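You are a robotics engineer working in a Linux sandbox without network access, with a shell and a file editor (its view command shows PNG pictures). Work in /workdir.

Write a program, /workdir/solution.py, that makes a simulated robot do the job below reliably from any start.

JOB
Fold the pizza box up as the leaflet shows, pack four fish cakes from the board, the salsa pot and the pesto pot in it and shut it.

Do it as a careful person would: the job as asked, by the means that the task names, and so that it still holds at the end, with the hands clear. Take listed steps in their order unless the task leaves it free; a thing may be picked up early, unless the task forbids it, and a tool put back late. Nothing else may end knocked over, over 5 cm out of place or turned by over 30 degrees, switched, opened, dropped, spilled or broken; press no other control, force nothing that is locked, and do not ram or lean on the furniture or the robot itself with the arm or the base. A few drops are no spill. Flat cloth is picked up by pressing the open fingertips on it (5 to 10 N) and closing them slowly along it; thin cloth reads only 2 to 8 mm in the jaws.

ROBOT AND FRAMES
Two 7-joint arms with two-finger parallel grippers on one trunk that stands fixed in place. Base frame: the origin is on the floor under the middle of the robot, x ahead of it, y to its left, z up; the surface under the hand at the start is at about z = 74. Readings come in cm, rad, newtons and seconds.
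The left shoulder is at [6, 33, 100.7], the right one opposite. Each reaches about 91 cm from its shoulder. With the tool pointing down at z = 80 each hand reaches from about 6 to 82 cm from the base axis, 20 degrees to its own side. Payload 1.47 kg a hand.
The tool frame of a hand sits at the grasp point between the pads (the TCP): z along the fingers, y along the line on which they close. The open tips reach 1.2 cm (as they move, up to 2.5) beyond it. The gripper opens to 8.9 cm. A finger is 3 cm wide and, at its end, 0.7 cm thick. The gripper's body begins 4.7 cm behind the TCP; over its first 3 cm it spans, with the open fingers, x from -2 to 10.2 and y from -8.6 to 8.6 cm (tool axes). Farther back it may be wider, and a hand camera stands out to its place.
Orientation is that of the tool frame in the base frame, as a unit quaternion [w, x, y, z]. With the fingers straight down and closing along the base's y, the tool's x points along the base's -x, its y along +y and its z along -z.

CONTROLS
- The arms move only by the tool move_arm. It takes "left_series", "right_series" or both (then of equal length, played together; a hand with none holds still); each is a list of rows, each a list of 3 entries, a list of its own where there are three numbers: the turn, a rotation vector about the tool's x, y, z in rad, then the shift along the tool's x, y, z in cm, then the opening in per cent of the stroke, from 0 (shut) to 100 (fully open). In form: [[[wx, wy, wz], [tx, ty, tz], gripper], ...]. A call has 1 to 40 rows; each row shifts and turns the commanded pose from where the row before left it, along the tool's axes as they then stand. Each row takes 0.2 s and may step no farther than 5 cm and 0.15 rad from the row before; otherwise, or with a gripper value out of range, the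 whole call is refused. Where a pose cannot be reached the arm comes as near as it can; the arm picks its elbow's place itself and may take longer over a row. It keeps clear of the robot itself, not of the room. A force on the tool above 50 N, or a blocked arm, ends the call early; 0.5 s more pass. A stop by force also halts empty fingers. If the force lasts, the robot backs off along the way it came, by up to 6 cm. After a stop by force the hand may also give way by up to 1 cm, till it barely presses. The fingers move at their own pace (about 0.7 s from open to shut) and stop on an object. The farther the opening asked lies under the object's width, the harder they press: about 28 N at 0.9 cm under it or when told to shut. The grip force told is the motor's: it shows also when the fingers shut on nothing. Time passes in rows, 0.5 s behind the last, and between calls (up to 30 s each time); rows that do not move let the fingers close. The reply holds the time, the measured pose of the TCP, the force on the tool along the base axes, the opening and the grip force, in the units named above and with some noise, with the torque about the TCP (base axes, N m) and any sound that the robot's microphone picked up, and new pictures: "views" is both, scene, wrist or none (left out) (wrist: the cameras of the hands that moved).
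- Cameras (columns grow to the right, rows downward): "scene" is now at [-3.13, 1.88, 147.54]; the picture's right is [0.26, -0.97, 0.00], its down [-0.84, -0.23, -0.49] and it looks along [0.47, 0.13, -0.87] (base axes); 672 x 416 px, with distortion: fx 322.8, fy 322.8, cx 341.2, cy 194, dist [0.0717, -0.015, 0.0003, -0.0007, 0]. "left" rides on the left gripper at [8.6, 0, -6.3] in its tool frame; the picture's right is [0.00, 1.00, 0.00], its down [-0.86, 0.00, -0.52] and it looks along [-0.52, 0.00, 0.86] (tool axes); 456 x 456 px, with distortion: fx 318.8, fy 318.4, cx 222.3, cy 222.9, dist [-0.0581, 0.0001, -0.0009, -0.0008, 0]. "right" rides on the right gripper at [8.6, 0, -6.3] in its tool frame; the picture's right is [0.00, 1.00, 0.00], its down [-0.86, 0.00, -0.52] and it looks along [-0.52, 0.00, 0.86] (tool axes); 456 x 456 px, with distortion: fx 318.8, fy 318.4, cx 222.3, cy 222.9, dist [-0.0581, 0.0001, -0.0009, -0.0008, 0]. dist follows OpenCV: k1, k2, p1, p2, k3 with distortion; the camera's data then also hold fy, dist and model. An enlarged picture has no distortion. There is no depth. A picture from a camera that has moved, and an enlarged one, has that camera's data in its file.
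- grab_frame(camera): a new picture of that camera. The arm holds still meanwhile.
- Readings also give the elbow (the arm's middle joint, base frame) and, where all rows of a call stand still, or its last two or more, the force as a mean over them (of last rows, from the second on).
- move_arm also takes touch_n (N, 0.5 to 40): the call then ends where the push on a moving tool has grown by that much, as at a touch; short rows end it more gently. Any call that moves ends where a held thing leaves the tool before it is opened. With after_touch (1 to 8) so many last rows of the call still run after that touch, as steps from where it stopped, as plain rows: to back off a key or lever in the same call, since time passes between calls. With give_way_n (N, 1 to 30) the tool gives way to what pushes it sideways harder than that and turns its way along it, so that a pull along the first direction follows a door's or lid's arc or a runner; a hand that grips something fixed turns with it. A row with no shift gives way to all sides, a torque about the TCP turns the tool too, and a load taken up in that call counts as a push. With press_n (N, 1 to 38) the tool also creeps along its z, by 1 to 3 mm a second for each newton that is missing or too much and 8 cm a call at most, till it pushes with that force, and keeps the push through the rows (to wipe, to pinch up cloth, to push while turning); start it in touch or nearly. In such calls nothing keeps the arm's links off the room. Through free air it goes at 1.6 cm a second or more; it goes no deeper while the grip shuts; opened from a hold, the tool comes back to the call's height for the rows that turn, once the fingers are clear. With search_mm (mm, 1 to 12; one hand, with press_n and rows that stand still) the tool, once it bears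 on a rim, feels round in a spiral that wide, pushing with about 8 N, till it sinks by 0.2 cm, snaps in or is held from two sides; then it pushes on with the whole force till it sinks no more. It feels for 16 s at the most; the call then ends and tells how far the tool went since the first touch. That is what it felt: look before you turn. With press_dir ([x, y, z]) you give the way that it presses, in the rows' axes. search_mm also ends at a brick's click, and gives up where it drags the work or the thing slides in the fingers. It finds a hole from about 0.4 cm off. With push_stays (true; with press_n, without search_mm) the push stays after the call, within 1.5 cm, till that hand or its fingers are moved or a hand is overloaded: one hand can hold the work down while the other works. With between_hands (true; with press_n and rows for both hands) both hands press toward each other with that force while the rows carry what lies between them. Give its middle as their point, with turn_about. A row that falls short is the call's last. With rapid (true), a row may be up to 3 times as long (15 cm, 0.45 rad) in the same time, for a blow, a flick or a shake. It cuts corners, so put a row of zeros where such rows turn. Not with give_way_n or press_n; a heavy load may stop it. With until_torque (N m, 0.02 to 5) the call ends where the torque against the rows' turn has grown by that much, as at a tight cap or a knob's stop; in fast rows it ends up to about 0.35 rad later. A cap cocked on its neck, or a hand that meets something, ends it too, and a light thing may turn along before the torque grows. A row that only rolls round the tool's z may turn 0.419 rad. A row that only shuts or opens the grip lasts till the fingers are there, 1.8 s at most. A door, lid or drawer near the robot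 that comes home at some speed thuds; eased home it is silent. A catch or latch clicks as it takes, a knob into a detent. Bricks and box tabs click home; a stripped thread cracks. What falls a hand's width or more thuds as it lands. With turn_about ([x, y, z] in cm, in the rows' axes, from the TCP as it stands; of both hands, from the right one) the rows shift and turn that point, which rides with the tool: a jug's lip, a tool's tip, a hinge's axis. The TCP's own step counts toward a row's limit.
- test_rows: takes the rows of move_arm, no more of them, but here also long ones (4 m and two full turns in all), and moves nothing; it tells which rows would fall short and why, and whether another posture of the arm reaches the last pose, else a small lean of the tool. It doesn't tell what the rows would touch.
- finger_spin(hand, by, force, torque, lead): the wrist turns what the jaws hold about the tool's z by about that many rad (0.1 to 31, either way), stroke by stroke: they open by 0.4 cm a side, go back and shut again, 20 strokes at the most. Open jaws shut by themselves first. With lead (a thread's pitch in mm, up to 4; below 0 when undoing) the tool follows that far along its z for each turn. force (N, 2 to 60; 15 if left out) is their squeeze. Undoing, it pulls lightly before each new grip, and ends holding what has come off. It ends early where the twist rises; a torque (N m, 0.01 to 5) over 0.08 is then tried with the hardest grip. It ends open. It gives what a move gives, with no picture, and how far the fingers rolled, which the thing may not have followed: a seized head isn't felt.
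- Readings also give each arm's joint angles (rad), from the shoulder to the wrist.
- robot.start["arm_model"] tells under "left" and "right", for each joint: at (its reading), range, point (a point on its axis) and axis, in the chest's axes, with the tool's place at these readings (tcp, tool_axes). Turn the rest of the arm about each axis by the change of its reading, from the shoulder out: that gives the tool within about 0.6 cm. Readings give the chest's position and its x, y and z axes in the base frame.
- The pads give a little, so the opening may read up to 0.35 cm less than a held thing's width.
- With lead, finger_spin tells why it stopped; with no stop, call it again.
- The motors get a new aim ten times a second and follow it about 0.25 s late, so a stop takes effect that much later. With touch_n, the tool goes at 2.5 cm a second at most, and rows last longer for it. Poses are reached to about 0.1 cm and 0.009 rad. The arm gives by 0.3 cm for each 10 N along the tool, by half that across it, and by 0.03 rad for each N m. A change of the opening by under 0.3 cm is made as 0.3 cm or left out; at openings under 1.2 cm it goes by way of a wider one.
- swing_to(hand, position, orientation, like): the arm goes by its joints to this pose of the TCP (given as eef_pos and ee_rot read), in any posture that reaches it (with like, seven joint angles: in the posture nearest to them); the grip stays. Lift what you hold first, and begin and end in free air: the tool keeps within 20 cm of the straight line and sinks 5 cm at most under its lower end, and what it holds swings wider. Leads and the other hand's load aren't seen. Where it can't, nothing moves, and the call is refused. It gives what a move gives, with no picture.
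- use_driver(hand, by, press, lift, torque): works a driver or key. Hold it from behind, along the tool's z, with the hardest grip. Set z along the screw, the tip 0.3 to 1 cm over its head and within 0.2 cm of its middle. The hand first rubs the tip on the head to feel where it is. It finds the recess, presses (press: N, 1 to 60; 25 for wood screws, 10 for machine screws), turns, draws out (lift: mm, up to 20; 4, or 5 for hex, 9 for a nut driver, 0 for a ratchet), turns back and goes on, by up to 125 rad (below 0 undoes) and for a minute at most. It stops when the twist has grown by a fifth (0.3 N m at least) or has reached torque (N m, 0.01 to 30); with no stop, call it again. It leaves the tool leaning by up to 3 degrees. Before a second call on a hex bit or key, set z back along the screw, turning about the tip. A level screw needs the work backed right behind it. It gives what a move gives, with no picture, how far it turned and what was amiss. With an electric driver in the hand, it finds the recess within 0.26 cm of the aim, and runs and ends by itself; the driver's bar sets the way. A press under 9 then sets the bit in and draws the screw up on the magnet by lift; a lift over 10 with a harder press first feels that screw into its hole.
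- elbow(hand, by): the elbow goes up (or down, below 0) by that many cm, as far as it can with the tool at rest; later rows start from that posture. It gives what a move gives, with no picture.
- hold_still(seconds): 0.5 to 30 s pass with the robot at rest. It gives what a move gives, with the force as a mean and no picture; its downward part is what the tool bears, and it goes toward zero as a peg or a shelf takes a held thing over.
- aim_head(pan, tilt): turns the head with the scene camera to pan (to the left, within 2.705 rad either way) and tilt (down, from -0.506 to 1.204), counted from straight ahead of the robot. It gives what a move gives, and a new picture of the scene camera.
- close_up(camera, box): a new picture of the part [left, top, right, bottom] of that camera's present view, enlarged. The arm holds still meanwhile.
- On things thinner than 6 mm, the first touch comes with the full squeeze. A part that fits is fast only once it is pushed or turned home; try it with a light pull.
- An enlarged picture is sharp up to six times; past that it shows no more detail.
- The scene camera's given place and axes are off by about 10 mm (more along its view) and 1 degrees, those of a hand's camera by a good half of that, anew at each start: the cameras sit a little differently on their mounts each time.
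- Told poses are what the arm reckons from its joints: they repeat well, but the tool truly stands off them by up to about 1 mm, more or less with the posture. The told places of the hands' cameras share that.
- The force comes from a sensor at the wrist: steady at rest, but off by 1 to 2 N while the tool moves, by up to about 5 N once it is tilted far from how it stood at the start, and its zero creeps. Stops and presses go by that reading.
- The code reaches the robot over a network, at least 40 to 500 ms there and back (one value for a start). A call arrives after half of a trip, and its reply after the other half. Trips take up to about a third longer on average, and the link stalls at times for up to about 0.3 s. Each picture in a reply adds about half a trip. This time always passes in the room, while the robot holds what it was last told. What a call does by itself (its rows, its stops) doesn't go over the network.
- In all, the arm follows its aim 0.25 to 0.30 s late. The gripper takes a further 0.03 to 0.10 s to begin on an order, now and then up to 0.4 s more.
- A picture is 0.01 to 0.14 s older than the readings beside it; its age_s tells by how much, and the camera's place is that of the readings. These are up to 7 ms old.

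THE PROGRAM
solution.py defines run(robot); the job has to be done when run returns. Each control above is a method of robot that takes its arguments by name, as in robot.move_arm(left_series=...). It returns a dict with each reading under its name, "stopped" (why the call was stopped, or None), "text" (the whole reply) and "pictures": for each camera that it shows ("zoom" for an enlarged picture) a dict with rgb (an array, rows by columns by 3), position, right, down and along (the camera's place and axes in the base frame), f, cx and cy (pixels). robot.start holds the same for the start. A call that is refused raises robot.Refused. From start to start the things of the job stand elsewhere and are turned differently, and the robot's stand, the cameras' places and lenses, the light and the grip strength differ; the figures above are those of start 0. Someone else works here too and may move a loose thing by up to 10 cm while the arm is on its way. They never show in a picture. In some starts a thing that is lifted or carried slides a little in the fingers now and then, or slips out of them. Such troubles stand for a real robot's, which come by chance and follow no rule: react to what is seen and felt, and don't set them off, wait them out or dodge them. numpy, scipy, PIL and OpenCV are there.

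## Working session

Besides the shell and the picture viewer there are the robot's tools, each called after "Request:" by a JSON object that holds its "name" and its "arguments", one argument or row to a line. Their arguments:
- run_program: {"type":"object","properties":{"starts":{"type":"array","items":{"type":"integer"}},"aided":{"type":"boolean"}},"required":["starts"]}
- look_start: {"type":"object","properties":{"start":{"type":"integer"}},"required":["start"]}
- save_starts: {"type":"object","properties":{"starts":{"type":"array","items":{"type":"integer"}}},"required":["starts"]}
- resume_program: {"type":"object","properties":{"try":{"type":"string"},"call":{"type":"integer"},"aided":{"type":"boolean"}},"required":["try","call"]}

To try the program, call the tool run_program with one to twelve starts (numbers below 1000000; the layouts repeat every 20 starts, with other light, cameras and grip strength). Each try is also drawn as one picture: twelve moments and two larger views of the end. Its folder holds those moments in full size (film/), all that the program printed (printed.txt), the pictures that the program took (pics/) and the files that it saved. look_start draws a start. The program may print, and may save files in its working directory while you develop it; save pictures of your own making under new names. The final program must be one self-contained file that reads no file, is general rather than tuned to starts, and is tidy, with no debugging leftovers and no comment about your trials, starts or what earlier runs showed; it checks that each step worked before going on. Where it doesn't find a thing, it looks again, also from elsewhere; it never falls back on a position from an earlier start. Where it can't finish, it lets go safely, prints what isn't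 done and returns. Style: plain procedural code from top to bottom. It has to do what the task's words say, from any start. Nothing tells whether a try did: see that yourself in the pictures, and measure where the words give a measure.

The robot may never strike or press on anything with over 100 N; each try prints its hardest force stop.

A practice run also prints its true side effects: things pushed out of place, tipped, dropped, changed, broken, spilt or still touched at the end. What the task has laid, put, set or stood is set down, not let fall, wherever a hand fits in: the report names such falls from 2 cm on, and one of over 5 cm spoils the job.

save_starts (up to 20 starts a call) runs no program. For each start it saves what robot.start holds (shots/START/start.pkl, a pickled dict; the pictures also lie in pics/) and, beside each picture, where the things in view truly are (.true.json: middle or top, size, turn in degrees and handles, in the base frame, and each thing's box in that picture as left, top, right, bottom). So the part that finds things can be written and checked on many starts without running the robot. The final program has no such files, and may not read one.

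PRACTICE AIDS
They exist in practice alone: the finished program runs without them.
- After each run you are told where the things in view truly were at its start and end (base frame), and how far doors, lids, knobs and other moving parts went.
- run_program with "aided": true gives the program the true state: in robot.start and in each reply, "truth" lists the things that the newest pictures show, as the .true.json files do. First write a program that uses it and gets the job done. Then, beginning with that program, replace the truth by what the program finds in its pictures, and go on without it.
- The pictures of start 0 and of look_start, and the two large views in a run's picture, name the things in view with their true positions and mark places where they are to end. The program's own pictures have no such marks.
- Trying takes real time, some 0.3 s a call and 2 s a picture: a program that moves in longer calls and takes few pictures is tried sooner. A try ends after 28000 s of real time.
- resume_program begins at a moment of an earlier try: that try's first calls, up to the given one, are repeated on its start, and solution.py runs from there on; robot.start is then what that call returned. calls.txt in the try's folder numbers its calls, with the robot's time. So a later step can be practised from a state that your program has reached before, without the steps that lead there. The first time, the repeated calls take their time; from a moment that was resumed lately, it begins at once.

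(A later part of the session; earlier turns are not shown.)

```bash
cd /workdir && cat src/fold.py src/lid.py src/main.py
```

```text
# ---------------------------------------------------------------- folding

OUTLINE = vec((9.3, 20.2), (9.7, 15.3), (14.4, 15.3), (14.5, -14.8), (13.2, -30.5), (7.6, -36.8),
              (-7.6, -36.8), (-13.2, -30.5), (-14.5, -14.8), (-14.4, 15.3), (-9.7, 15.3), (-9.3, 20.2))


def other(hand):
    return 'left' if hand == 'right' else 'right'


def facing(hand, lean_x=0, lean=0):
    """Jaws across the box, the camera toward the lid, the wrist leaning toward the arm's own side."""
    return tool(-90, lean_x, lean * OWN[hand])


def gap_to(polygon, points):
    contour = np.asarray(polygon, np.float32)
    return min(-cv2.pointPolygonTest(contour, (float(p[0]), float(p[1])), True) for p in points)


def work_place(board, table_edge):
    """Square to the robot, near the table's edge, with room for a finger between the blank and the board."""
    x = max(table_edge + 18, 36)
    rim = np.concatenate([np.linspace(a, b, 12) for a, b in zip(OUTLINE, np.roll(OUTLINE, 1, 0))])
    needed = np.concatenate([rim, [(-3, 25), (0, 25), (3, 25)]])
    y = -14.0
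    while gap_to(board, needed + (x, y)) < 2 or gap_to(OUTLINE + (x, y), board) < 2:
        y -= 0.5
    return vec(x, y, 0)


def drag_blank(goal):
    """Slides the flat blank to `goal` under the fingertips of both hands."""
    spots = {'left': vec(0, 6, 0), 'right': vec(2, -28, 0)}
    axes = {hand: facing(hand, lean=18) for hand in HANDS}

    def pose(hand, height, box=None):
        return at(spots[hand] + vec(0, 0, height), axes[hand], 0, box=box)

    travel({hand: pose(hand, 15) for hand in HANDS})
    move({hand: [pose(hand, 2.0)] for hand in HANDS})
    move({hand: [pose(hand, 0.5)] for hand in HANDS}, step=0.6, settle=2)
    bear({hand: (None, None, 15) for hand in HANDS})
    depth = {hand: 0.5 + now[hand][0][2] - pose(hand, 0.5)[0][2] for hand in HANDS}
    start = now['box']
    away = start + np.append(turn('z', start[2])[:2, 1] * -1.5, 0)
    count = int(max(np.linalg.norm((goal - away)[:2]) / 1.2, abs(goal[2] - away[2]) / 3)) + 1
    stations = [start, away] + [away + (goal - away) * (i + 1) / count for i in range(count)]
    move({hand: [pose(hand, depth[hand], box) for box in stations] for hand in HANDS}, settle=2)
    set_box(*goal)
    rep('dragged', 'left'); rep('dragged', 'right')
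    move({hand: [pose(hand, 8)] for hand in HANDS})


def corner_drop(axes):
    """How far the lowest corner of the shut fingers lies under the middle of their tips."""
    return 1.6 * abs(axes[2, 0]) + 0.6 * abs(axes[2, 1])


def hold_floor(hand, x, y, lean_x, newtons, lean=18):
    """Holds the card down with shut fingers until that hand is moved again."""
    axes = facing(hand, lean_x, lean)
    touch = CARD + corner_drop(axes)
    move({hand: [at((x, y, z + touch), axes) for z in (5, 1.5, 0.6, 0.1, -0.3, -0.15 - 0.02 * newtons)]}, settle=2)
    if not bear({hand: (0, 0, newtons)}, within=5):
        raise Trouble('the card could not be held down')


def fold_side(side):
    """Folds the far (+1) or the near (-1) side wall well past upright, so that it springs back to nearly so."""
    hand = 'right' if side > 0 else 'left'
    out = vec(side, 0, 0)

    def pose(x, z, tilt, width=STROKE):
        return at((side * x, 1.5 * OWN[hand], z), facing(hand, side * tilt, 0), width, out)

    def arc(angle, radius, width, inward=0.0):
        return pose(hinge + radius * cos(angle) + 0.15 * sin(angle) - inward, radius * sin(angle), np.interp(angle, (6, 35), (3, 12)), width)

    hinge = HALF
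    travel({hand: pose(hinge + WALL + 1.2, 9, 3), other(hand): at((-4 * side, -1.5 * OWN[hand], 9), facing(other(hand), -12 * side, 18))})
    hold_floor(other(hand), -4 * side, -1.5 * OWN[hand], -12 * side, 28)
    rep('held', other(hand))
    for attempt in range(5):
        edge = hinge + WALL
        move({hand: [pose(edge + 1.0, 4, 3), pose(edge + 1.0, 0.6, 3), pose(edge + 1.0, 0.2, 3), pose(edge + 1.0, -0.2, 3), pose(edge + 0.4, -0.25, 3), pose(edge - 0.1, -0.3, 3), pose(edge - 0.6, -0.35, 3)]}, settle=2)
        rep('seat', hand, out)
        bear({hand: (14 * side, None, 4)}, within=3.5)
        rep('edge', hand, out)
        move({hand: [shifted(hand, (0, 0, 0.55 + 0.035 * (force(hand)[2] - 4)))]}, step=0.3, settle=2)
        rep('off', hand, out)
        bear({hand: (14 * side, None, None)}, within=2, tries=2)
        rep('off', hand, out)
        hinge = side * tip(hand, out)[0] - WALL
        push = side * (turn('z', -now['box'][2]) @ (measured(hand)[0] - now[hand][0]))[0]
        way = [arc(a, WALL, STROKE, push) for a in (7, 10, 14, 18, 23, 28, 34)]
        way += [arc(a, r, w, push * k) for a, r, w, k in ((41, 4.6, 8, 0.9), (49, 4.3, 7, 0.7), (58, 4.0, 6, 0.6), (68, 3.7, 5, 0.5), (79, 3.5, 4, 0.4), (90, 3.5, 3, 0.3))]
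        move({hand: way}, settle=2)
        rep('90', hand, out)
        if side * force(hand)[0] > 2:
            break
        move({hand: [pose(hinge + WALL + 1, 4.5, 3)]})
    else:
        raise Trouble('a side wall would not come up')
    move({hand: [arc(a, r, 2.5, 0.25) for a, r in ((105, 3.6), (120, 3.8), (133, 3.9), (143, 3.9), (150, 3.9))]}, settle=2)
    call('hold_still', seconds=5)
    rep('over', hand, out)
    move({hand: [arc(a, 3.8, w) for a, w in ((130, 3), (110, 4), (90, 5), (60, 7))] + [pose(hinge + 3, 9, 3, 7)]})
    rep('free', hand, out)


def fold_ear(hand, side, end, shut, seconds=0, lean_x=0):
    """Sweeps an ear (end +1: front, -1: back) inward with one finger and squeezes it toward its side wall."""
    axes = facing(hand, lean_x)

    def pose(x, y, z, width):
        return at((side * x, end * y, z), axes, width, (-side, 0, 0))

    travel({hand: pose(13.6, 13, 9, 0)})
    move({hand: [pose(13.6, 13, 2.2, 0), pose(10, 13, 2.2, 1), pose(7.6, 12.3, 2.2, 4), pose(7.2, 10.8, 2.2, 5), pose(7.2, 8.5, 2.2, 5),
                 pose(7.6, 7.2, 2.2, 4.4)]}, step=1.6)
    rep('ear in', hand, (-side, 0, 0))
    move({hand: [pose(9.85 - w, 7.2, 2.2, w) for w in (2.6, shut)]}, settle=3)
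    if seconds:
        call('hold_still', seconds=seconds)
    rep('ear shut', hand, (-side, 0, 0))
    move({hand: [pose(7.6, 7.2, 2.2, 4.4), pose(7.2, 8.5, 2.2, 5), pose(7.2, 11, 2.2, 5), pose(7.2, 14, 2.4, 5), pose(7.2, 14, 9, 5)]})
    rep('ear free', hand, (-side, 0, 0))


def fold_front():
    hand, out = 'left', vec(0, 1, 0)
    length = 9.95

    def pose(y, z, tilt, width, finger):
        return at((0, y, z), tool(0, 0, tilt), width, finger)

    def arc(angle, radius, width, inward=0.0):
        return pose(hinge + radius * cos(angle) + 0.15 * sin(angle) - inward, radius * sin(angle), np.interp(angle, (3, 20), (3, 12)), width, out)

    hinge = HALF
    travel({hand: pose(hinge + length + 1.2, 9, 3, STROKE, out)})
    for attempt in range(5):
        edge = hinge + length
        move({hand: [pose(edge + y, z, 3, STROKE, out) for y, z in ((1, 4), (1, 0.6), (1, 0.2), (1, -0.2), (0.4, -0.25), (-0.1, -0.3), (-0.7, -0.35))]}, settle=2)
        rep('seat', hand, out)
        bear({hand: (None, 12, 4)})
        rep('edge', hand, out)
        hinge = tip(hand, out)[1] - length
        push = (turn('z', -now['box'][2]) @ (measured(hand)[0] - now[hand][0]))[1]
        way = [arc(a, length, STROKE, push) for a in (1, 3, 6, 9, 13, 17, 22, 28)]
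        way += [arc(a, r, w, push * k) for a, r, w, k in ((35, 10.1, 8, 0.8), (43, 9.7, 7, 0.6), (52, 9.2, 6, 0.4), (62, 8.8, 5, 0.3), (72, 8.5, 5, 0.2))]
        move({hand: way}, settle=2)
        rep('72', hand, out)
        lifted = force(hand)[1] > 1.2
        move({hand: [arc(50, 9, 7), arc(30, 11.5, 7)]})
        rep('rest', hand, out)
        if lifted:
            break
    else:
        raise Trouble('the front wall would not come up')
    now['hinge'] = hinge


def roll_front():
    hand, out = 'left', vec(0, 1, 0)

    def pose(y, z, lean, width):
        return at((0, HALF + y, z), tool(0, 0, lean), width, -out)

    move({hand: [pose(13, 12, 10, 0), pose(11.5, 4, 10, 0)]})
    move({hand: [pose(*p) for p in ((9.5, 4.0, 10, 0), (7.5, 5.3, 15, 0), (5, 6.9, 25, 1), (2.8, 7.8, 35, 3), (0.8, 8.2, 42, 4.8),
                                    (-0.7, 8.0, 46, 5.6), (-2.0, 7.5, 47, 5.4), (-3.1, 6.8, 44, 4.6))]}, step=1.5, settle=2)
    rep('up', hand, -out)
    move({hand: [pose(*p) for p in ((-3.3, 5.6, 30, 4.05), (-3.1, 4.6, 17, 3.45), (-2.8, 3.4, 0, 3.0), (-2.4, 2.2, 0, 2.6), (-2.4, 1.0, 0, 2.6))]}, step=0.5, settle=2)
    rep('down', hand, -out)
    move({hand: [pose(*p) for p in ((-2.1, 1.1, 0, 2.3), (-1.7, 1.3, 0, 1.9), (-1.3, 1.5, 0, 1.5), (-0.9, 1.6, 0, 1.1), (-0.35, 1.7, 0, 0))]}, step=0.25, settle=3)
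    rep('squeezed', hand, -out)
    move({hand: [pose(-1.8, 1.6, 0, 3)] * 3})
    move({hand: [pose(-1.8, 7, 0, 3), pose(-0.4, 7, 0, 0), pose(-0.4, 6, 0, 0)]})
    move({hand: [pose(-0.4, 4.5, 0, 0)]}, step=0.4, settle=3)
    rep('pressed', hand, -out)
    move({hand: [pose(-0.4, 8, 0, 0)]})


def grip_front():
    """The left hand takes the box by its front wall."""
    def pose(z, width):
        return at((0, HALF - 0.35, z), tool(0), width)

    travel({'left': pose(9, 4)})
    move({'left': [pose(2.2, 4), pose(2.2, 0.9)]})
    move({'left': [(*now['left'][:2], 0)]}, settle=2)
    rep('front held', 'left')


def slide_box(goal):
    box = now['box']
    position, axes, width = now['left']
    held = to_box(position)
    move({'left': [(to_world(held, goal), turn('z', goal[2] - box[2]) @ axes, width)]}, step=1.5, swing=0.05)
    set_box(*goal)


def tipped(point, angle):
    """A point of the tray when that is tipped up by `angle` about the back crease."""
    pivot = vec(0, -HALF, CARD / 2)
    return pivot + turn('x', angle) @ (np.asarray(point, float) - pivot)


def fold_back():
    """With the lid held flat, tips the tray up until the back wall stands square to its floor."""
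    def pose(angle, outward):
        return at(tipped((0, face + outward, 3.0), angle), tool(0, 0, np.interp(angle, (0, 90), (42, 15))))

    face = HALF + 0.6
    travel({'left': at((0, face + 3, 10), tool(0, 0, 42))})
    move({'left': [pose(0, 2.5), pose(0, 0.5)]})
    move({'left': [pose(0, -0.3)]}, step=0.5, settle=2)
    bear({'left': (None, 8, None)}, within=2)
    rep('front', 'left')
    face = tip('left')[1]
    for angles in ((3, 8, 15), (22, 30, 38, 45), (52, 60, 68, 75), (80, 85, 90)):
        move({'left': [pose(a, -0.35) for a in angles]}, step=1.5, settle=2)
        rep('tip %d' % angles[-1], 'left')
    call('hold_still', seconds=5)
    for angles in ((82, 75, 68, 60), (52, 45, 38)):
        move({'left': [pose(a, -0.3) for a in angles]}, step=1.5, settle=2)
        rep('tip %d' % angles[-1], 'left')
    move({'left': [pose(38, 0.4), pose(38, 4)]}, step=0.7, settle=2)
    rep('free', 'left')


def fold_panel(hand, out, hinge, along, wide, over, newtons=14):
    """Lifts a flat panel by its edge, folds it to `over` degrees and lets the crease set. The other hand holds."""
    jaws = min(wide + 2.3, STROKE)

    def pose(reach, z, tilt=4.5, width=jaws):
        axes = facing(hand, out[0] * tilt) if out[0] else tool(0, 0, out[1] * tilt)
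        return at(out * reach + along + vec(0, 0, z), axes, width, out)

    def arc(angle, radius, tilt, width=jaws, inward=0.0):
        return pose(hinge + (radius - inward) * cos(angle) + 0.15 * sin(angle),
                    (radius - inward) * sin(angle) - 0.15 * min(cos(angle), 0), tilt, width)

    def seat(push):
        edge = hinge + wide
        move({hand: [pose(edge + 1, z) for z in (2, 0.7, 0.2, -0.1)]}, settle=2)
        rep('down', hand, out)
        move({hand: [shifted(hand, -out * x) for x in (0.5, 0.9, 1.2, 1 + 0.06 * push)]}, settle=2)
        rep('seat', hand, out)
        bear({hand: [push * out[0] if out[0] else None, push * out[1] if out[1] else None, 2], other(hand): (None, None, 33)}, within=3)
        rep('edge', hand, out); print('       holder', fm(force(other(hand))))
        return tip(hand, out) @ out - wide

    travel({hand: pose(hinge + wide + 1, 8)})
    for attempt in range(5):
        hinge = seat(newtons + attempt)
        give = (turn('z', -now['box'][2]) @ (measured(hand)[0] - now[hand][0])) @ out
        move({hand: [arc(a, wide, 4.5, jaws, give) for a in (3, 7, 12, 17, 23, 29, 36, 43)]}, settle=2)
        rep('crack', hand, out)
        lifted = force(hand) @ out > 4
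        move({hand: [arc(30, wide + 0.8, 4.5), pose(hinge + wide + 1, 1.5)]})
        if lifted:
            break
    else:
        raise Trouble('a panel would not come up')
    rep('rest')
    move({hand: [pose(hinge + wide + x, z, 11) for x, z in ((1, 1), (1, 0.25), (1, 0.2), (0.3, 0.2), (-0.1, 0.2), (-0.3, 0.25))]}, settle=2)
    rep('under', hand, out)
    way = [arc(a, wide * r, t, w) for a, r, t, w in ((11, 0.9, 11, jaws), (19, 0.87, 11, jaws), (28, 0.83, 11, jaws), (38, 0.79, 11, jaws), (49, 0.76, 11, 5.5), (61, 0.74, 11, 5), (75, 0.72, 11, 4), (90, 0.72, 11, 3))]
    move({hand: way}, settle=2)
    rep('90', hand, out)
    move({hand: [arc(a, wide * 0.76, 12, 2.5, 0.1) for a in np.linspace(90, over, 7)[1:]]}, settle=2)
    call('hold_still', seconds=5)
    rep('over', hand, out)
    back = [arc(a, wide * 0.78, 12, w) for a, w in ((145, 2.5), (130, 3), (110, 4), (90, 5), (60, jaws), (40, jaws)) if a < over]
    move({hand: back + [pose(hinge + wide + 1, 4), pose(hinge + wide + 1, 8)]})
    rep('free', hand, out)


def set_tray_down():
    """The right hand takes the lid by its far wing and lets it rise until the tray stands on the table."""
    def pose(angle, width, back=0.0):
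        axes = turn('x', -angle) @ tool(-90, 0, -15)
        return at(tipped((9.0, -21.5, 1.9), -angle) - axes[:, 2] * back, axes, width)

    travel({'right': pose(0, 4, 7)})
    move({'right': [pose(0, 4), pose(0, 0.9)]})
    move({'right': [(*now['right'][:2], 0)]}, settle=2)
    rep('wing held', 'right')
    move({'left': [shifted('left', (0, 0, 5)), shifted('left', (0, 4, 14)), shifted('left', (0, 12, 20))]})
    travel({'left': at((0, 16, 22), facing('left'))})
    for angles in ((5, 10, 16, 22), (28, 34, 39)):
        move({'right': [pose(a, 0) for a in angles]}, step=1.2, settle=2)
        rep('lid up', 'right')
    move({'right': [(*now['right'][:2], 3.5)] * 3})
    move({'right': [pose(39, 3.5, 8)]})
    rep('lid free', 'right')


def lid_point(lid, radius, off):
    """A point `off` over the middle plane of the lid, when that is turned by `lid` degrees from upright."""
    return vec(0, -HALF, 4.95) + radius * vec(0, sin(lid), cos(lid)) + off * vec(0, -cos(lid), sin(lid))


def on_flap(lid, flap, lean, off=0.0):
    """The left hand's shut fingers on the middle of the flap, for these angles of the lid and the flap."""
    point = lid_point(lid, 18.35, 0) + 2.5 * vec(0, sin(lid + flap), cos(lid + flap))
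    point[1] -= np.interp(flap, (57, 80, 100), (0, 0.5, 0.7))
    return at(point + (0.2 + off) * vec(0, -cos(lid + flap), sin(lid + flap)), tool(0, 0, lean))


def shut_lid():
    def front(y, z, lean=50):
        return at((0, y, z), tool(0, 0, lean))

    def behind(point, lean, width=0.0):
        return at(point, tool(0, 0, -lean), width, (0, 1, 0))

    def astride(lid):
        """One fingertip on the lid, the other on the back wall."""
        radius = 7.3 + (lid - 68) * 0.035
        top = lid_point(lid, radius, 0.2)
        return behind(top, np.degrees(np.arccos((top[1] + 9.85) / 8.3)), 8.3)

    travel({'left': front(14, 10), 'right': behind((0, -42, 14), 50)})
    move({'left': [front(13, 4), front(10.3, 4)], 'right': [behind((0, -38, 3.2), 55)]}, step=3)
    move({'right': [behind((0, -23, 3.2), 58)]})
    move({'right': [behind(tipped((0, -HALF - 12, -0.4), -a), 62) for a in (35, 50, 62, 74, 83, 90)]}, step=1.5, settle=2)
    rep('upright', 'right'); print('     left', fm(force('left')))
    for lids in ((8, 16), (24, 32), (40, 48), (56, 62, 68)):
        move({'right': [behind(lid_point(a, 7.3, 0.3), np.interp(a, (0, 30, 68), (62, 55, 18))) for a in lids]}, step=1, swing=0.08, settle=2)
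        rep('lid %d' % lids[-1], 'right'); print('     left', fm(force('left')))
    move({'right': [behind(lid_point(68, 7.3, 0.2), 17, w) for w in (1.5, 3, 4.5, 6, 7.2, 8.3, 8.3)] + [astride(68)]}, swing=0.07, settle=2)
    rep('astride', 'right', (0, -1, 0)); print('     left', fm(force('left')))
    move({'left': [front(15, 5), front(15, 12), on_flap(68, 57, 50, 2)]})
    rep('left free', 'right', (0, -1, 0))
    for flap in (60, 75, 88, 100):
        move({'left': [on_flap(68, flap, 55)]}, step=0.6, settle=2)
        rep('flap %d' % flap, 'left'); print('     right', fm(force('right')))
    for lid in (72, 76, 79):
        move({'left': [on_flap(lid, 100, 58)]}, step=0.6, settle=2)
        rep('lid %d' % lid, 'left'); print('     right', fm(force('right')))
    for lid in (77, 81):
        move({'right': [astride(lid)]}, step=0.6, swing=0.06, settle=2)
        rep('right %d' % lid, 'left'); print('     right', fm(force('right')))
    shot((0, 2, 6), 13)
    move({'left': [shifted('left', (0, 2, 0.5))]}, step=0.6, settle=2)
    rep('let go', 'left'); print('     right', fm(force('right')))
    move({'left': [front(11, 10, 35), front(6, 10, 30)]})
    for z in (7, 6, 5.4, 5.0):
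        move({'left': [front(6, z, 30)]}, step=0.6, settle=2)
        rep('press', 'left'); print('     right', fm(force('right')))
    call('hold_still', seconds=5)
    move({'right': [shifted('right', (0, -0.5, 1.5)), shifted('right', (0, -4, 8))]}, step=1)
    rep('right off', 'left')
    move({'left': [front(6, 7, 30), front(14, 14, 30)]}, step=1)
    rep('free')
def run(robot):
    dev_begin(robot)
    goal = work_place(true_board(), true_edge())
    print('from', fm(now['box']), 'to', fm(goal))
    drag_blank(goal)
    true_box()
    fold_side(1)
    move({'left': [shifted('left', (0, 0, 10))]})
    true_box()
    fold_side(-1)
    move({'right': [shifted('right', (0, 0, 8))], 'left': [shifted('left', (0, 12, 3))]})
    true_box(); rep('SIDES')
    hold_floor('right', 0, -3, 0, 25)
    true_box()
    fold_ear('left', -1, 1, 2.2)
    fold_ear('left', 1, 1, 2.2)
    true_box(); rep('EARS')
    fold_front()
    true_box()
    roll_front()
```

```bash
cd /workdir; cat src/x1.py src/x2.py src/x3.py src/x4.py src/x5.py; cat vt.py vt2.py reach.py mont.py lib.py
```

```text
def run(robot):
    dev_begin(robot)
    call('grab_frame', camera='left')
    rep('x','left',(0,-1,0))
    for t in DEV['truth']:
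        if 'wall' in t['name'] or 'ear' in t['name']: print(t['name'], fm(to_box(t['centre']),2), fm(to_box(t['pivot']),2), t['now'])
    shot((0,9,3),10)
def run(robot):
    dev_begin(robot)
    hand='right'; side=1; out=vec(1,0,0); hinge=HALF-0.4
    now[hand]=(now[hand][0],now[hand][1],3.0)
    now['box'][0]+=0.4
    def pose(x, z, tilt, width=STROKE):
        return at((side * x, 1.5 * OWN[hand], z), facing(hand, side * tilt, 0), width, out)
    def arc(angle, radius, width, inward=0.0):
        return pose(hinge + radius * cos(angle) + 0.15 * sin(angle) - inward, radius * sin(angle), 12, width)
    def free():
        move({hand: [arc(a, 3.8, w) for a, w in ((130, 3), (110, 4), (90, 5), (60, 7))]},settle=3); rep('free',hand,out)
    def back():
        move({hand: [arc(a, 3.8, w) for a, w in ((70,6),(90, 4),(110, 3),(125, 2.5),(137,2.5))]},settle=2)
    import time
    for s in (2,4,8,16,30,30):
        back(); rep('in',hand,out); call('hold_still',seconds=s); rep('held %d'%s,hand,out); free()
    call('hold_still',seconds=20); rep('later')
def run(robot):
    dev_begin(robot)
    hand, out = 'left', vec(0, 1, 0)
    def pose(x, y, z, lean, width):
        return at((x, HALF + y, z), tool(0, 0, lean), width)
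    for t in DEV['truth']:
        if 'wall' in t['name'] : print(t['name'], fm(to_box(t['centre']),2), fm(to_box(t['pivot']),2), t['now'])
    shot((0,9,2),8)
    move({hand: [pose(0,-0.4, 9, 0, 0),pose(0,-0.4, 6, 0, 0)]})
    for z in (5.4,5.1,4.8,4.5,4.2):
        move({hand: [pose(0,-0.4, z, 0, 0)]}, step=1, settle=2); rep('press', hand)
    call('hold_still', seconds=4)
    move({hand: [pose(0,-0.4, 9, 0, 0)]}, settle=3); rep('free', hand)
    move({hand: [pose(0,10, 14, 0, 0)]})
    shot((0,9,2),8)
def run(robot):
    dev_begin(robot)
    now['left']=(*now['left'][:2],0); DEV['back']=1
    move({'left':[shifted('left',(0,0,-0.6))]},settle=2); bear({'left':(0,0,20)})
    def push(y,z,lean,w=0): return at((0,y,z),tool(0,0,-lean),w,(0,-1,0))
    travel({'right':push(-42,16,50)})
    move({'right':[push(-40,2.2,50),push(-28,2.2,50)]},step=3)
    for p in ((-24,5,50),(-20,6,50),(-17,4,50),(-15,2.2,50),(-13.3,1.9,50),(-12.6,2.6,50),(-11.7,3.2,50),(-10.8,3.5,50),(-10.2,3.6,50),(-9.8,3.6,50)):
        if not move({'right':[push(*p)]},step=1,settle=2): return
        rep('push','right')
    call('hold_still',seconds=5)
    move({'right':[push(-14,2.5,50),push(-24,2.5,50)]},step=1.5,settle=3); rep('rest','right')
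    move({'left':[shifted('left',(0,0,1)),shifted('left',(0,5,8)),shifted('left',(0,18,9))]})
    axes=facing('left',0,35)
    move({'left':[at((0,14,3.6),axes)]}); 
    shot((0,-10,8),18); rep('rest')
import pickle
def run(robot):
    dev_begin(robot)
    pics=[]
    travel({'right': at((0,-42,24),facing('right')), 'left': at((0,30,24),tool(0))})
    r=call('aim_head',pan=0.0,tilt=1.0); pics.append(('scene',r['pictures']['scene']))
    for y in (-28,-10,8): shot((0,y,0),17)
    shot((0,-8,0),27)
    for p,roll in (((0,10,24),90),((4,2,24),0),((0,-8,24),-90)):
        travel({'left':at(p,tool(roll),STROKE)},settle=2)
        call('grab_frame',camera='left')
    print(now['box'])
import pickle,json,glob,time,sys,re
from lib import load
from PIL import Image
exec(open('src/core.py').read()); exec(open('src/vision.py').read())
np.set_printoptions(precision=2,suppress=True,linewidth=160)
class Rb: pass
def start(s):
    r=Rb(); r.start=pickle.load(open('shots/%d/start.pkl'%s,'rb')); begin(r); return r.start
def truth(s):
    T=json.load(open('shots/%d/pics/000_scene.true.json'%s)); T=T if isinstance(T,list) else T['things']; return T
def draw(view,folds,box):
    im=np.clip(view['rgb']*200*(1-0.3*view['hidden'][...,None]),0,255).astype(np.uint8).copy()
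    smp,n,sc,e=match_outline(view,folds,box,None,0.3)
    px=project(view,to_world(sample_points(np.concatenate(slabs(folds)),smp),box))[0]
    for p,q,k in zip(px,e,sc):
        ok=np.linalg.norm(p-q)/k<0.22
        cv2.circle(im,(int(p[0]+.5),int(p[1]+.5)),1,(0,255,0) if ok else (255,0,0),-1)
    return im
def replies(run):
    out=[]
    for blk in ('\n'+open(run+'/log.txt').read()).split('\n# ')[1:]:
        d={'head':blk.split('\n')[0]}
        for l in blk.split('\n')[1:]:
            m=re.match(r'([a-z_ ]+): (\[.*\]|-?[\d.]+)$',l)
            if m: d[m.group(1)]=eval(m.group(2))
        out.append(d)
    return out
if __name__=='__main__':
  for s in range(20):
    st=start(s); t0=time.time(); v=view_of(st['pictures']['scene'],'scene'); b=[t for t in truth(s) if t['name']=='pizza box'][0]; T=vec(*b['centre'][:2],wrap(b['yaw']-180))
    r=rough_box(v,{},vec(45,-15,0),35,60); t1=time.time(); f=fit_box([v],{},r); h=np.concatenate(list(f[3].values()))
    print(s,r-T,f[0]-T,len(h),h.mean().round(2),'%.1f %.1f'%(t1-t0,time.time()-t1))
exec(open('vt.py').read().split("if __name__")[0])
start(13); run='runs/055_start13'; RP=[r for r in replies(run) if 'left_eef_pos' in r]
for r in RP: print(r['head'][:50], r['left_eef_pos'])
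def V(f,cam):
    p=load(run+'/pics/'+f+'.png')
    if cam=='scene': now['reply']=RP[1]
    else: now['reply']=min(RP,key=lambda r:abs(np.linalg.norm(np.array(r['left_eef_pos'])-p['position'])-10.66)+np.linalg.norm(np.array(r['left_eef_pos'])+Rotation.from_quat(np.roll(r['left_ee_rot'],-1)).apply((8.6,0,-6.3))-p['position']))
    return view_of(p,cam)
views=[V('011_zoom','scene')]+[V(f,'left') for f in ('013_left','016_left','018_left')]
T=vec(44.5,-9.5,-18)
r=rough_box(views[0],{},vec(45,-15,0),35,60)
b=fit_box(views[:1],{},r)[0]; print('scene',b-T)
for v in views[1:]: print('left',fit_box([v],{},rough_box(v,{},b,5,3))[0]-T)
for sel in (views[1:],views,views[:2]+views[3:]):
    t=time.time(); f=fit_box(sel,{},b,cameras=('scene','left')); h=np.concatenate(list(f[3].values())); print(f[0]-T,f[2],len(h),h.mean(),time.time()-t)
f=fit_box(views,{},b,cameras=('scene','left')); now['mounts']=f[2]
ims=[draw(v,{},f[0]) for v in views]; ims[0]=cv2.resize(ims[0],(737,456))
Image.fromarray(np.concatenate(ims,1)).save('pics/m.png')
# residual by edge
acc={}
for v in views+[V(z,'scene') for z in ('005_zoom','007_zoom','009_zoom')]:
    smp,n,sc,e=match_outline(v,{},f[0],None,0.3); C=np.concatenate(slabs({})); P=sample_points(C,smp); d=np.sum((e-project(v,to_world(P,f[0]))[0])*n,1)/sc
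    for s,x in zip(smp,d):
        if x==x: acc.setdefault((list(PANELS)[int(s[0])],tuple(C[int(s[1])][:2]),tuple(C[int(s[2])][:2])),[]).append(x)
for k,x in acc.items():
    if len(x)>8: print(k[0],np.array(k[1]),np.array(k[2]),len(x),'%.2f %.2f'%(np.median(x),np.std(x)))
import json,glob,numpy as np,cv2
exec(open('src/core.py').read()); exec(open('src/fold.py').read())
now['table']=74
EDGE = [19,18,29,18,35,23,19,28,22,24,19,24,25,25,29,24,29,30,19,18]
def things(s):
    A=[]
    for f in glob.glob('shots/%d/pics/*.true.json'%s):
        T=json.load(open(f)); A+=T if isinstance(T,list) else T['things']
    return A
def board(s):
    A=things(s); it={tuple(t['centre']):t for t in A if 'cake' in t['name'] or 'pot' in t['name']}
    b=[t for t in A if t['name']=='board']
    if b: c,yaw=b[0]['centre'],b[0]['yaw']
    else: c=np.mean(list(it),0); yaw=[t for t in A if t['name']=='salsa pot'][0]['yaw']
    return (vec((8.5,13.5,0),(-8.5,13.5,0),(-8.5,-13.5,0),(8.5,-13.5,0))@turn('z',yaw).T+c)[:,:2], np.array(list(it))
def L(h,wp):
    p,R,_=wp; Z=R[:,2]; d=vec(*SHOULDER[h],100.7)-(p-24.7*Z); a=d@Z; return np.hypot(np.linalg.norm(d-a*Z)-7.6,a)
if __name__=='__main__':
  for s in range(20):
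    B,it=board(s); g=work_place(B,EDGE[s]); set_box(*g)
    a=[L('left',w) for w in (at((-4,-1.5,0),facing('left',-12,18)),at((-15.5,1.5,0),facing('left',-3),8.9,(-1,0,0)),at((-6.3,1.5,2),facing('left',-12),2.5,(-1,0,0)),at((13.6,13,9),facing('left')),at((7.2,7.2,2.2),facing('left'),5,(-1,0,0)),at((0,7,1),tool(0)))]
    x=max(EDGE[s]+15.5,37); y=-6
    rim=np.concatenate([np.linspace((-10.5,10.5),(10.5,10.5),12),np.linspace((-10.5,10.5),(-10.5,-10),12),np.linspace((-3,15),(3,15),4)])
    while gap_to(B,rim+(x,y))<1 or gap_to(it[:,:2][cv2.convexHull(it[:,:2].astype(np.float32),returnPoints=False).ravel()],[(x,y+20)])<4: y-=.5
    set_box(x,y,0)
    b=[L('left',w) for w in (at((-14.2,-24,3),facing('left',-4.5),6.3,(-1,0,0)),at((-6.2,-24,1),facing('left',-12),2.5,(-1,0,0)),at((-3,-22,1),facing('left',-16,28)))]
    print(s,g[:2],np.round(a),(x,y),np.round(b),'items',round(max(L('left',at((*p[:2],6),tool(90),box=(0,0,0))) for p in it)))
import sys, glob
from PIL import Image
def mont(files, out, cols=2, w=672):
    ims=[Image.open(f).convert('RGB') for f in files]
    ims=[i.resize((w,int(i.height*w/i.width))) for i in ims]
    h=max(i.height for i in ims); rows=(len(ims)+cols-1)//cols
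    M=Image.new('RGB',(w*cols,h*rows))
    for k,i in enumerate(ims): M.paste(i,((k%cols)*w,(k//cols)*h))
    M.save(out)
if __name__=='__main__':
    run=sorted(glob.glob('runs/%s*'%sys.argv[1]))[-1]; kind=sys.argv[2]; n=int(sys.argv[3])
    mont(sorted(glob.glob(run+'/pics/*%s.png'%kind))[-n:], 'pics/m.png', int(sys.argv[4]) if len(sys.argv)>4 else 2, int(sys.argv[5]) if len(sys.argv)>5 else 560)
import numpy as np, json, cv2
from PIL import Image
def load(path):
    d=json.load(open(path.replace('.png','.json')))
    d={k:(np.array(v) if isinstance(v,list) else v) for k,v in d.items()}
    d['rgb']=np.array(Image.open(path).convert('RGB'))
    return d
def project(pic,P):
    P=np.asarray(P,float)-pic['position']
    z=P@pic['along']; x=P@pic['right']/z; y=P@pic['down']/z
    if 'dist' in pic and pic['dist'] is not None:
        k1,k2,p1,p2,k3=pic['dist']; r2=x*x+y*y; f=1+k1*r2+k2*r2**2+k3*r2**3
        x,y=x*f+2*p1*x*y+p2*(r2+2*x*x), y*f+p1*(r2+2*y*y)+2*p2*x*y
    return np.stack([pic['cx']+pic['f']*x,pic['cy']+pic.get('fy',pic['f'])*y],-1)
def ortho(pic,c,ex,ey,xr,yr,s,z):
    X,Y=np.meshgrid(np.arange(xr[0],xr[1],1/s),np.arange(yr[1],yr[0],-1/s))
    P=np.asarray(c)[None,None,:2]+X[...,None]*ex[:2]+Y[...,None]*ey[:2]
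    P=np.concatenate([P,np.full(X.shape+(1,),z)],-1)
    uv=project(pic,P).astype(np.float32)
    return cv2.remap(pic['rgb'],uv[...,0],uv[...,1],cv2.INTER_CUBIC)
```

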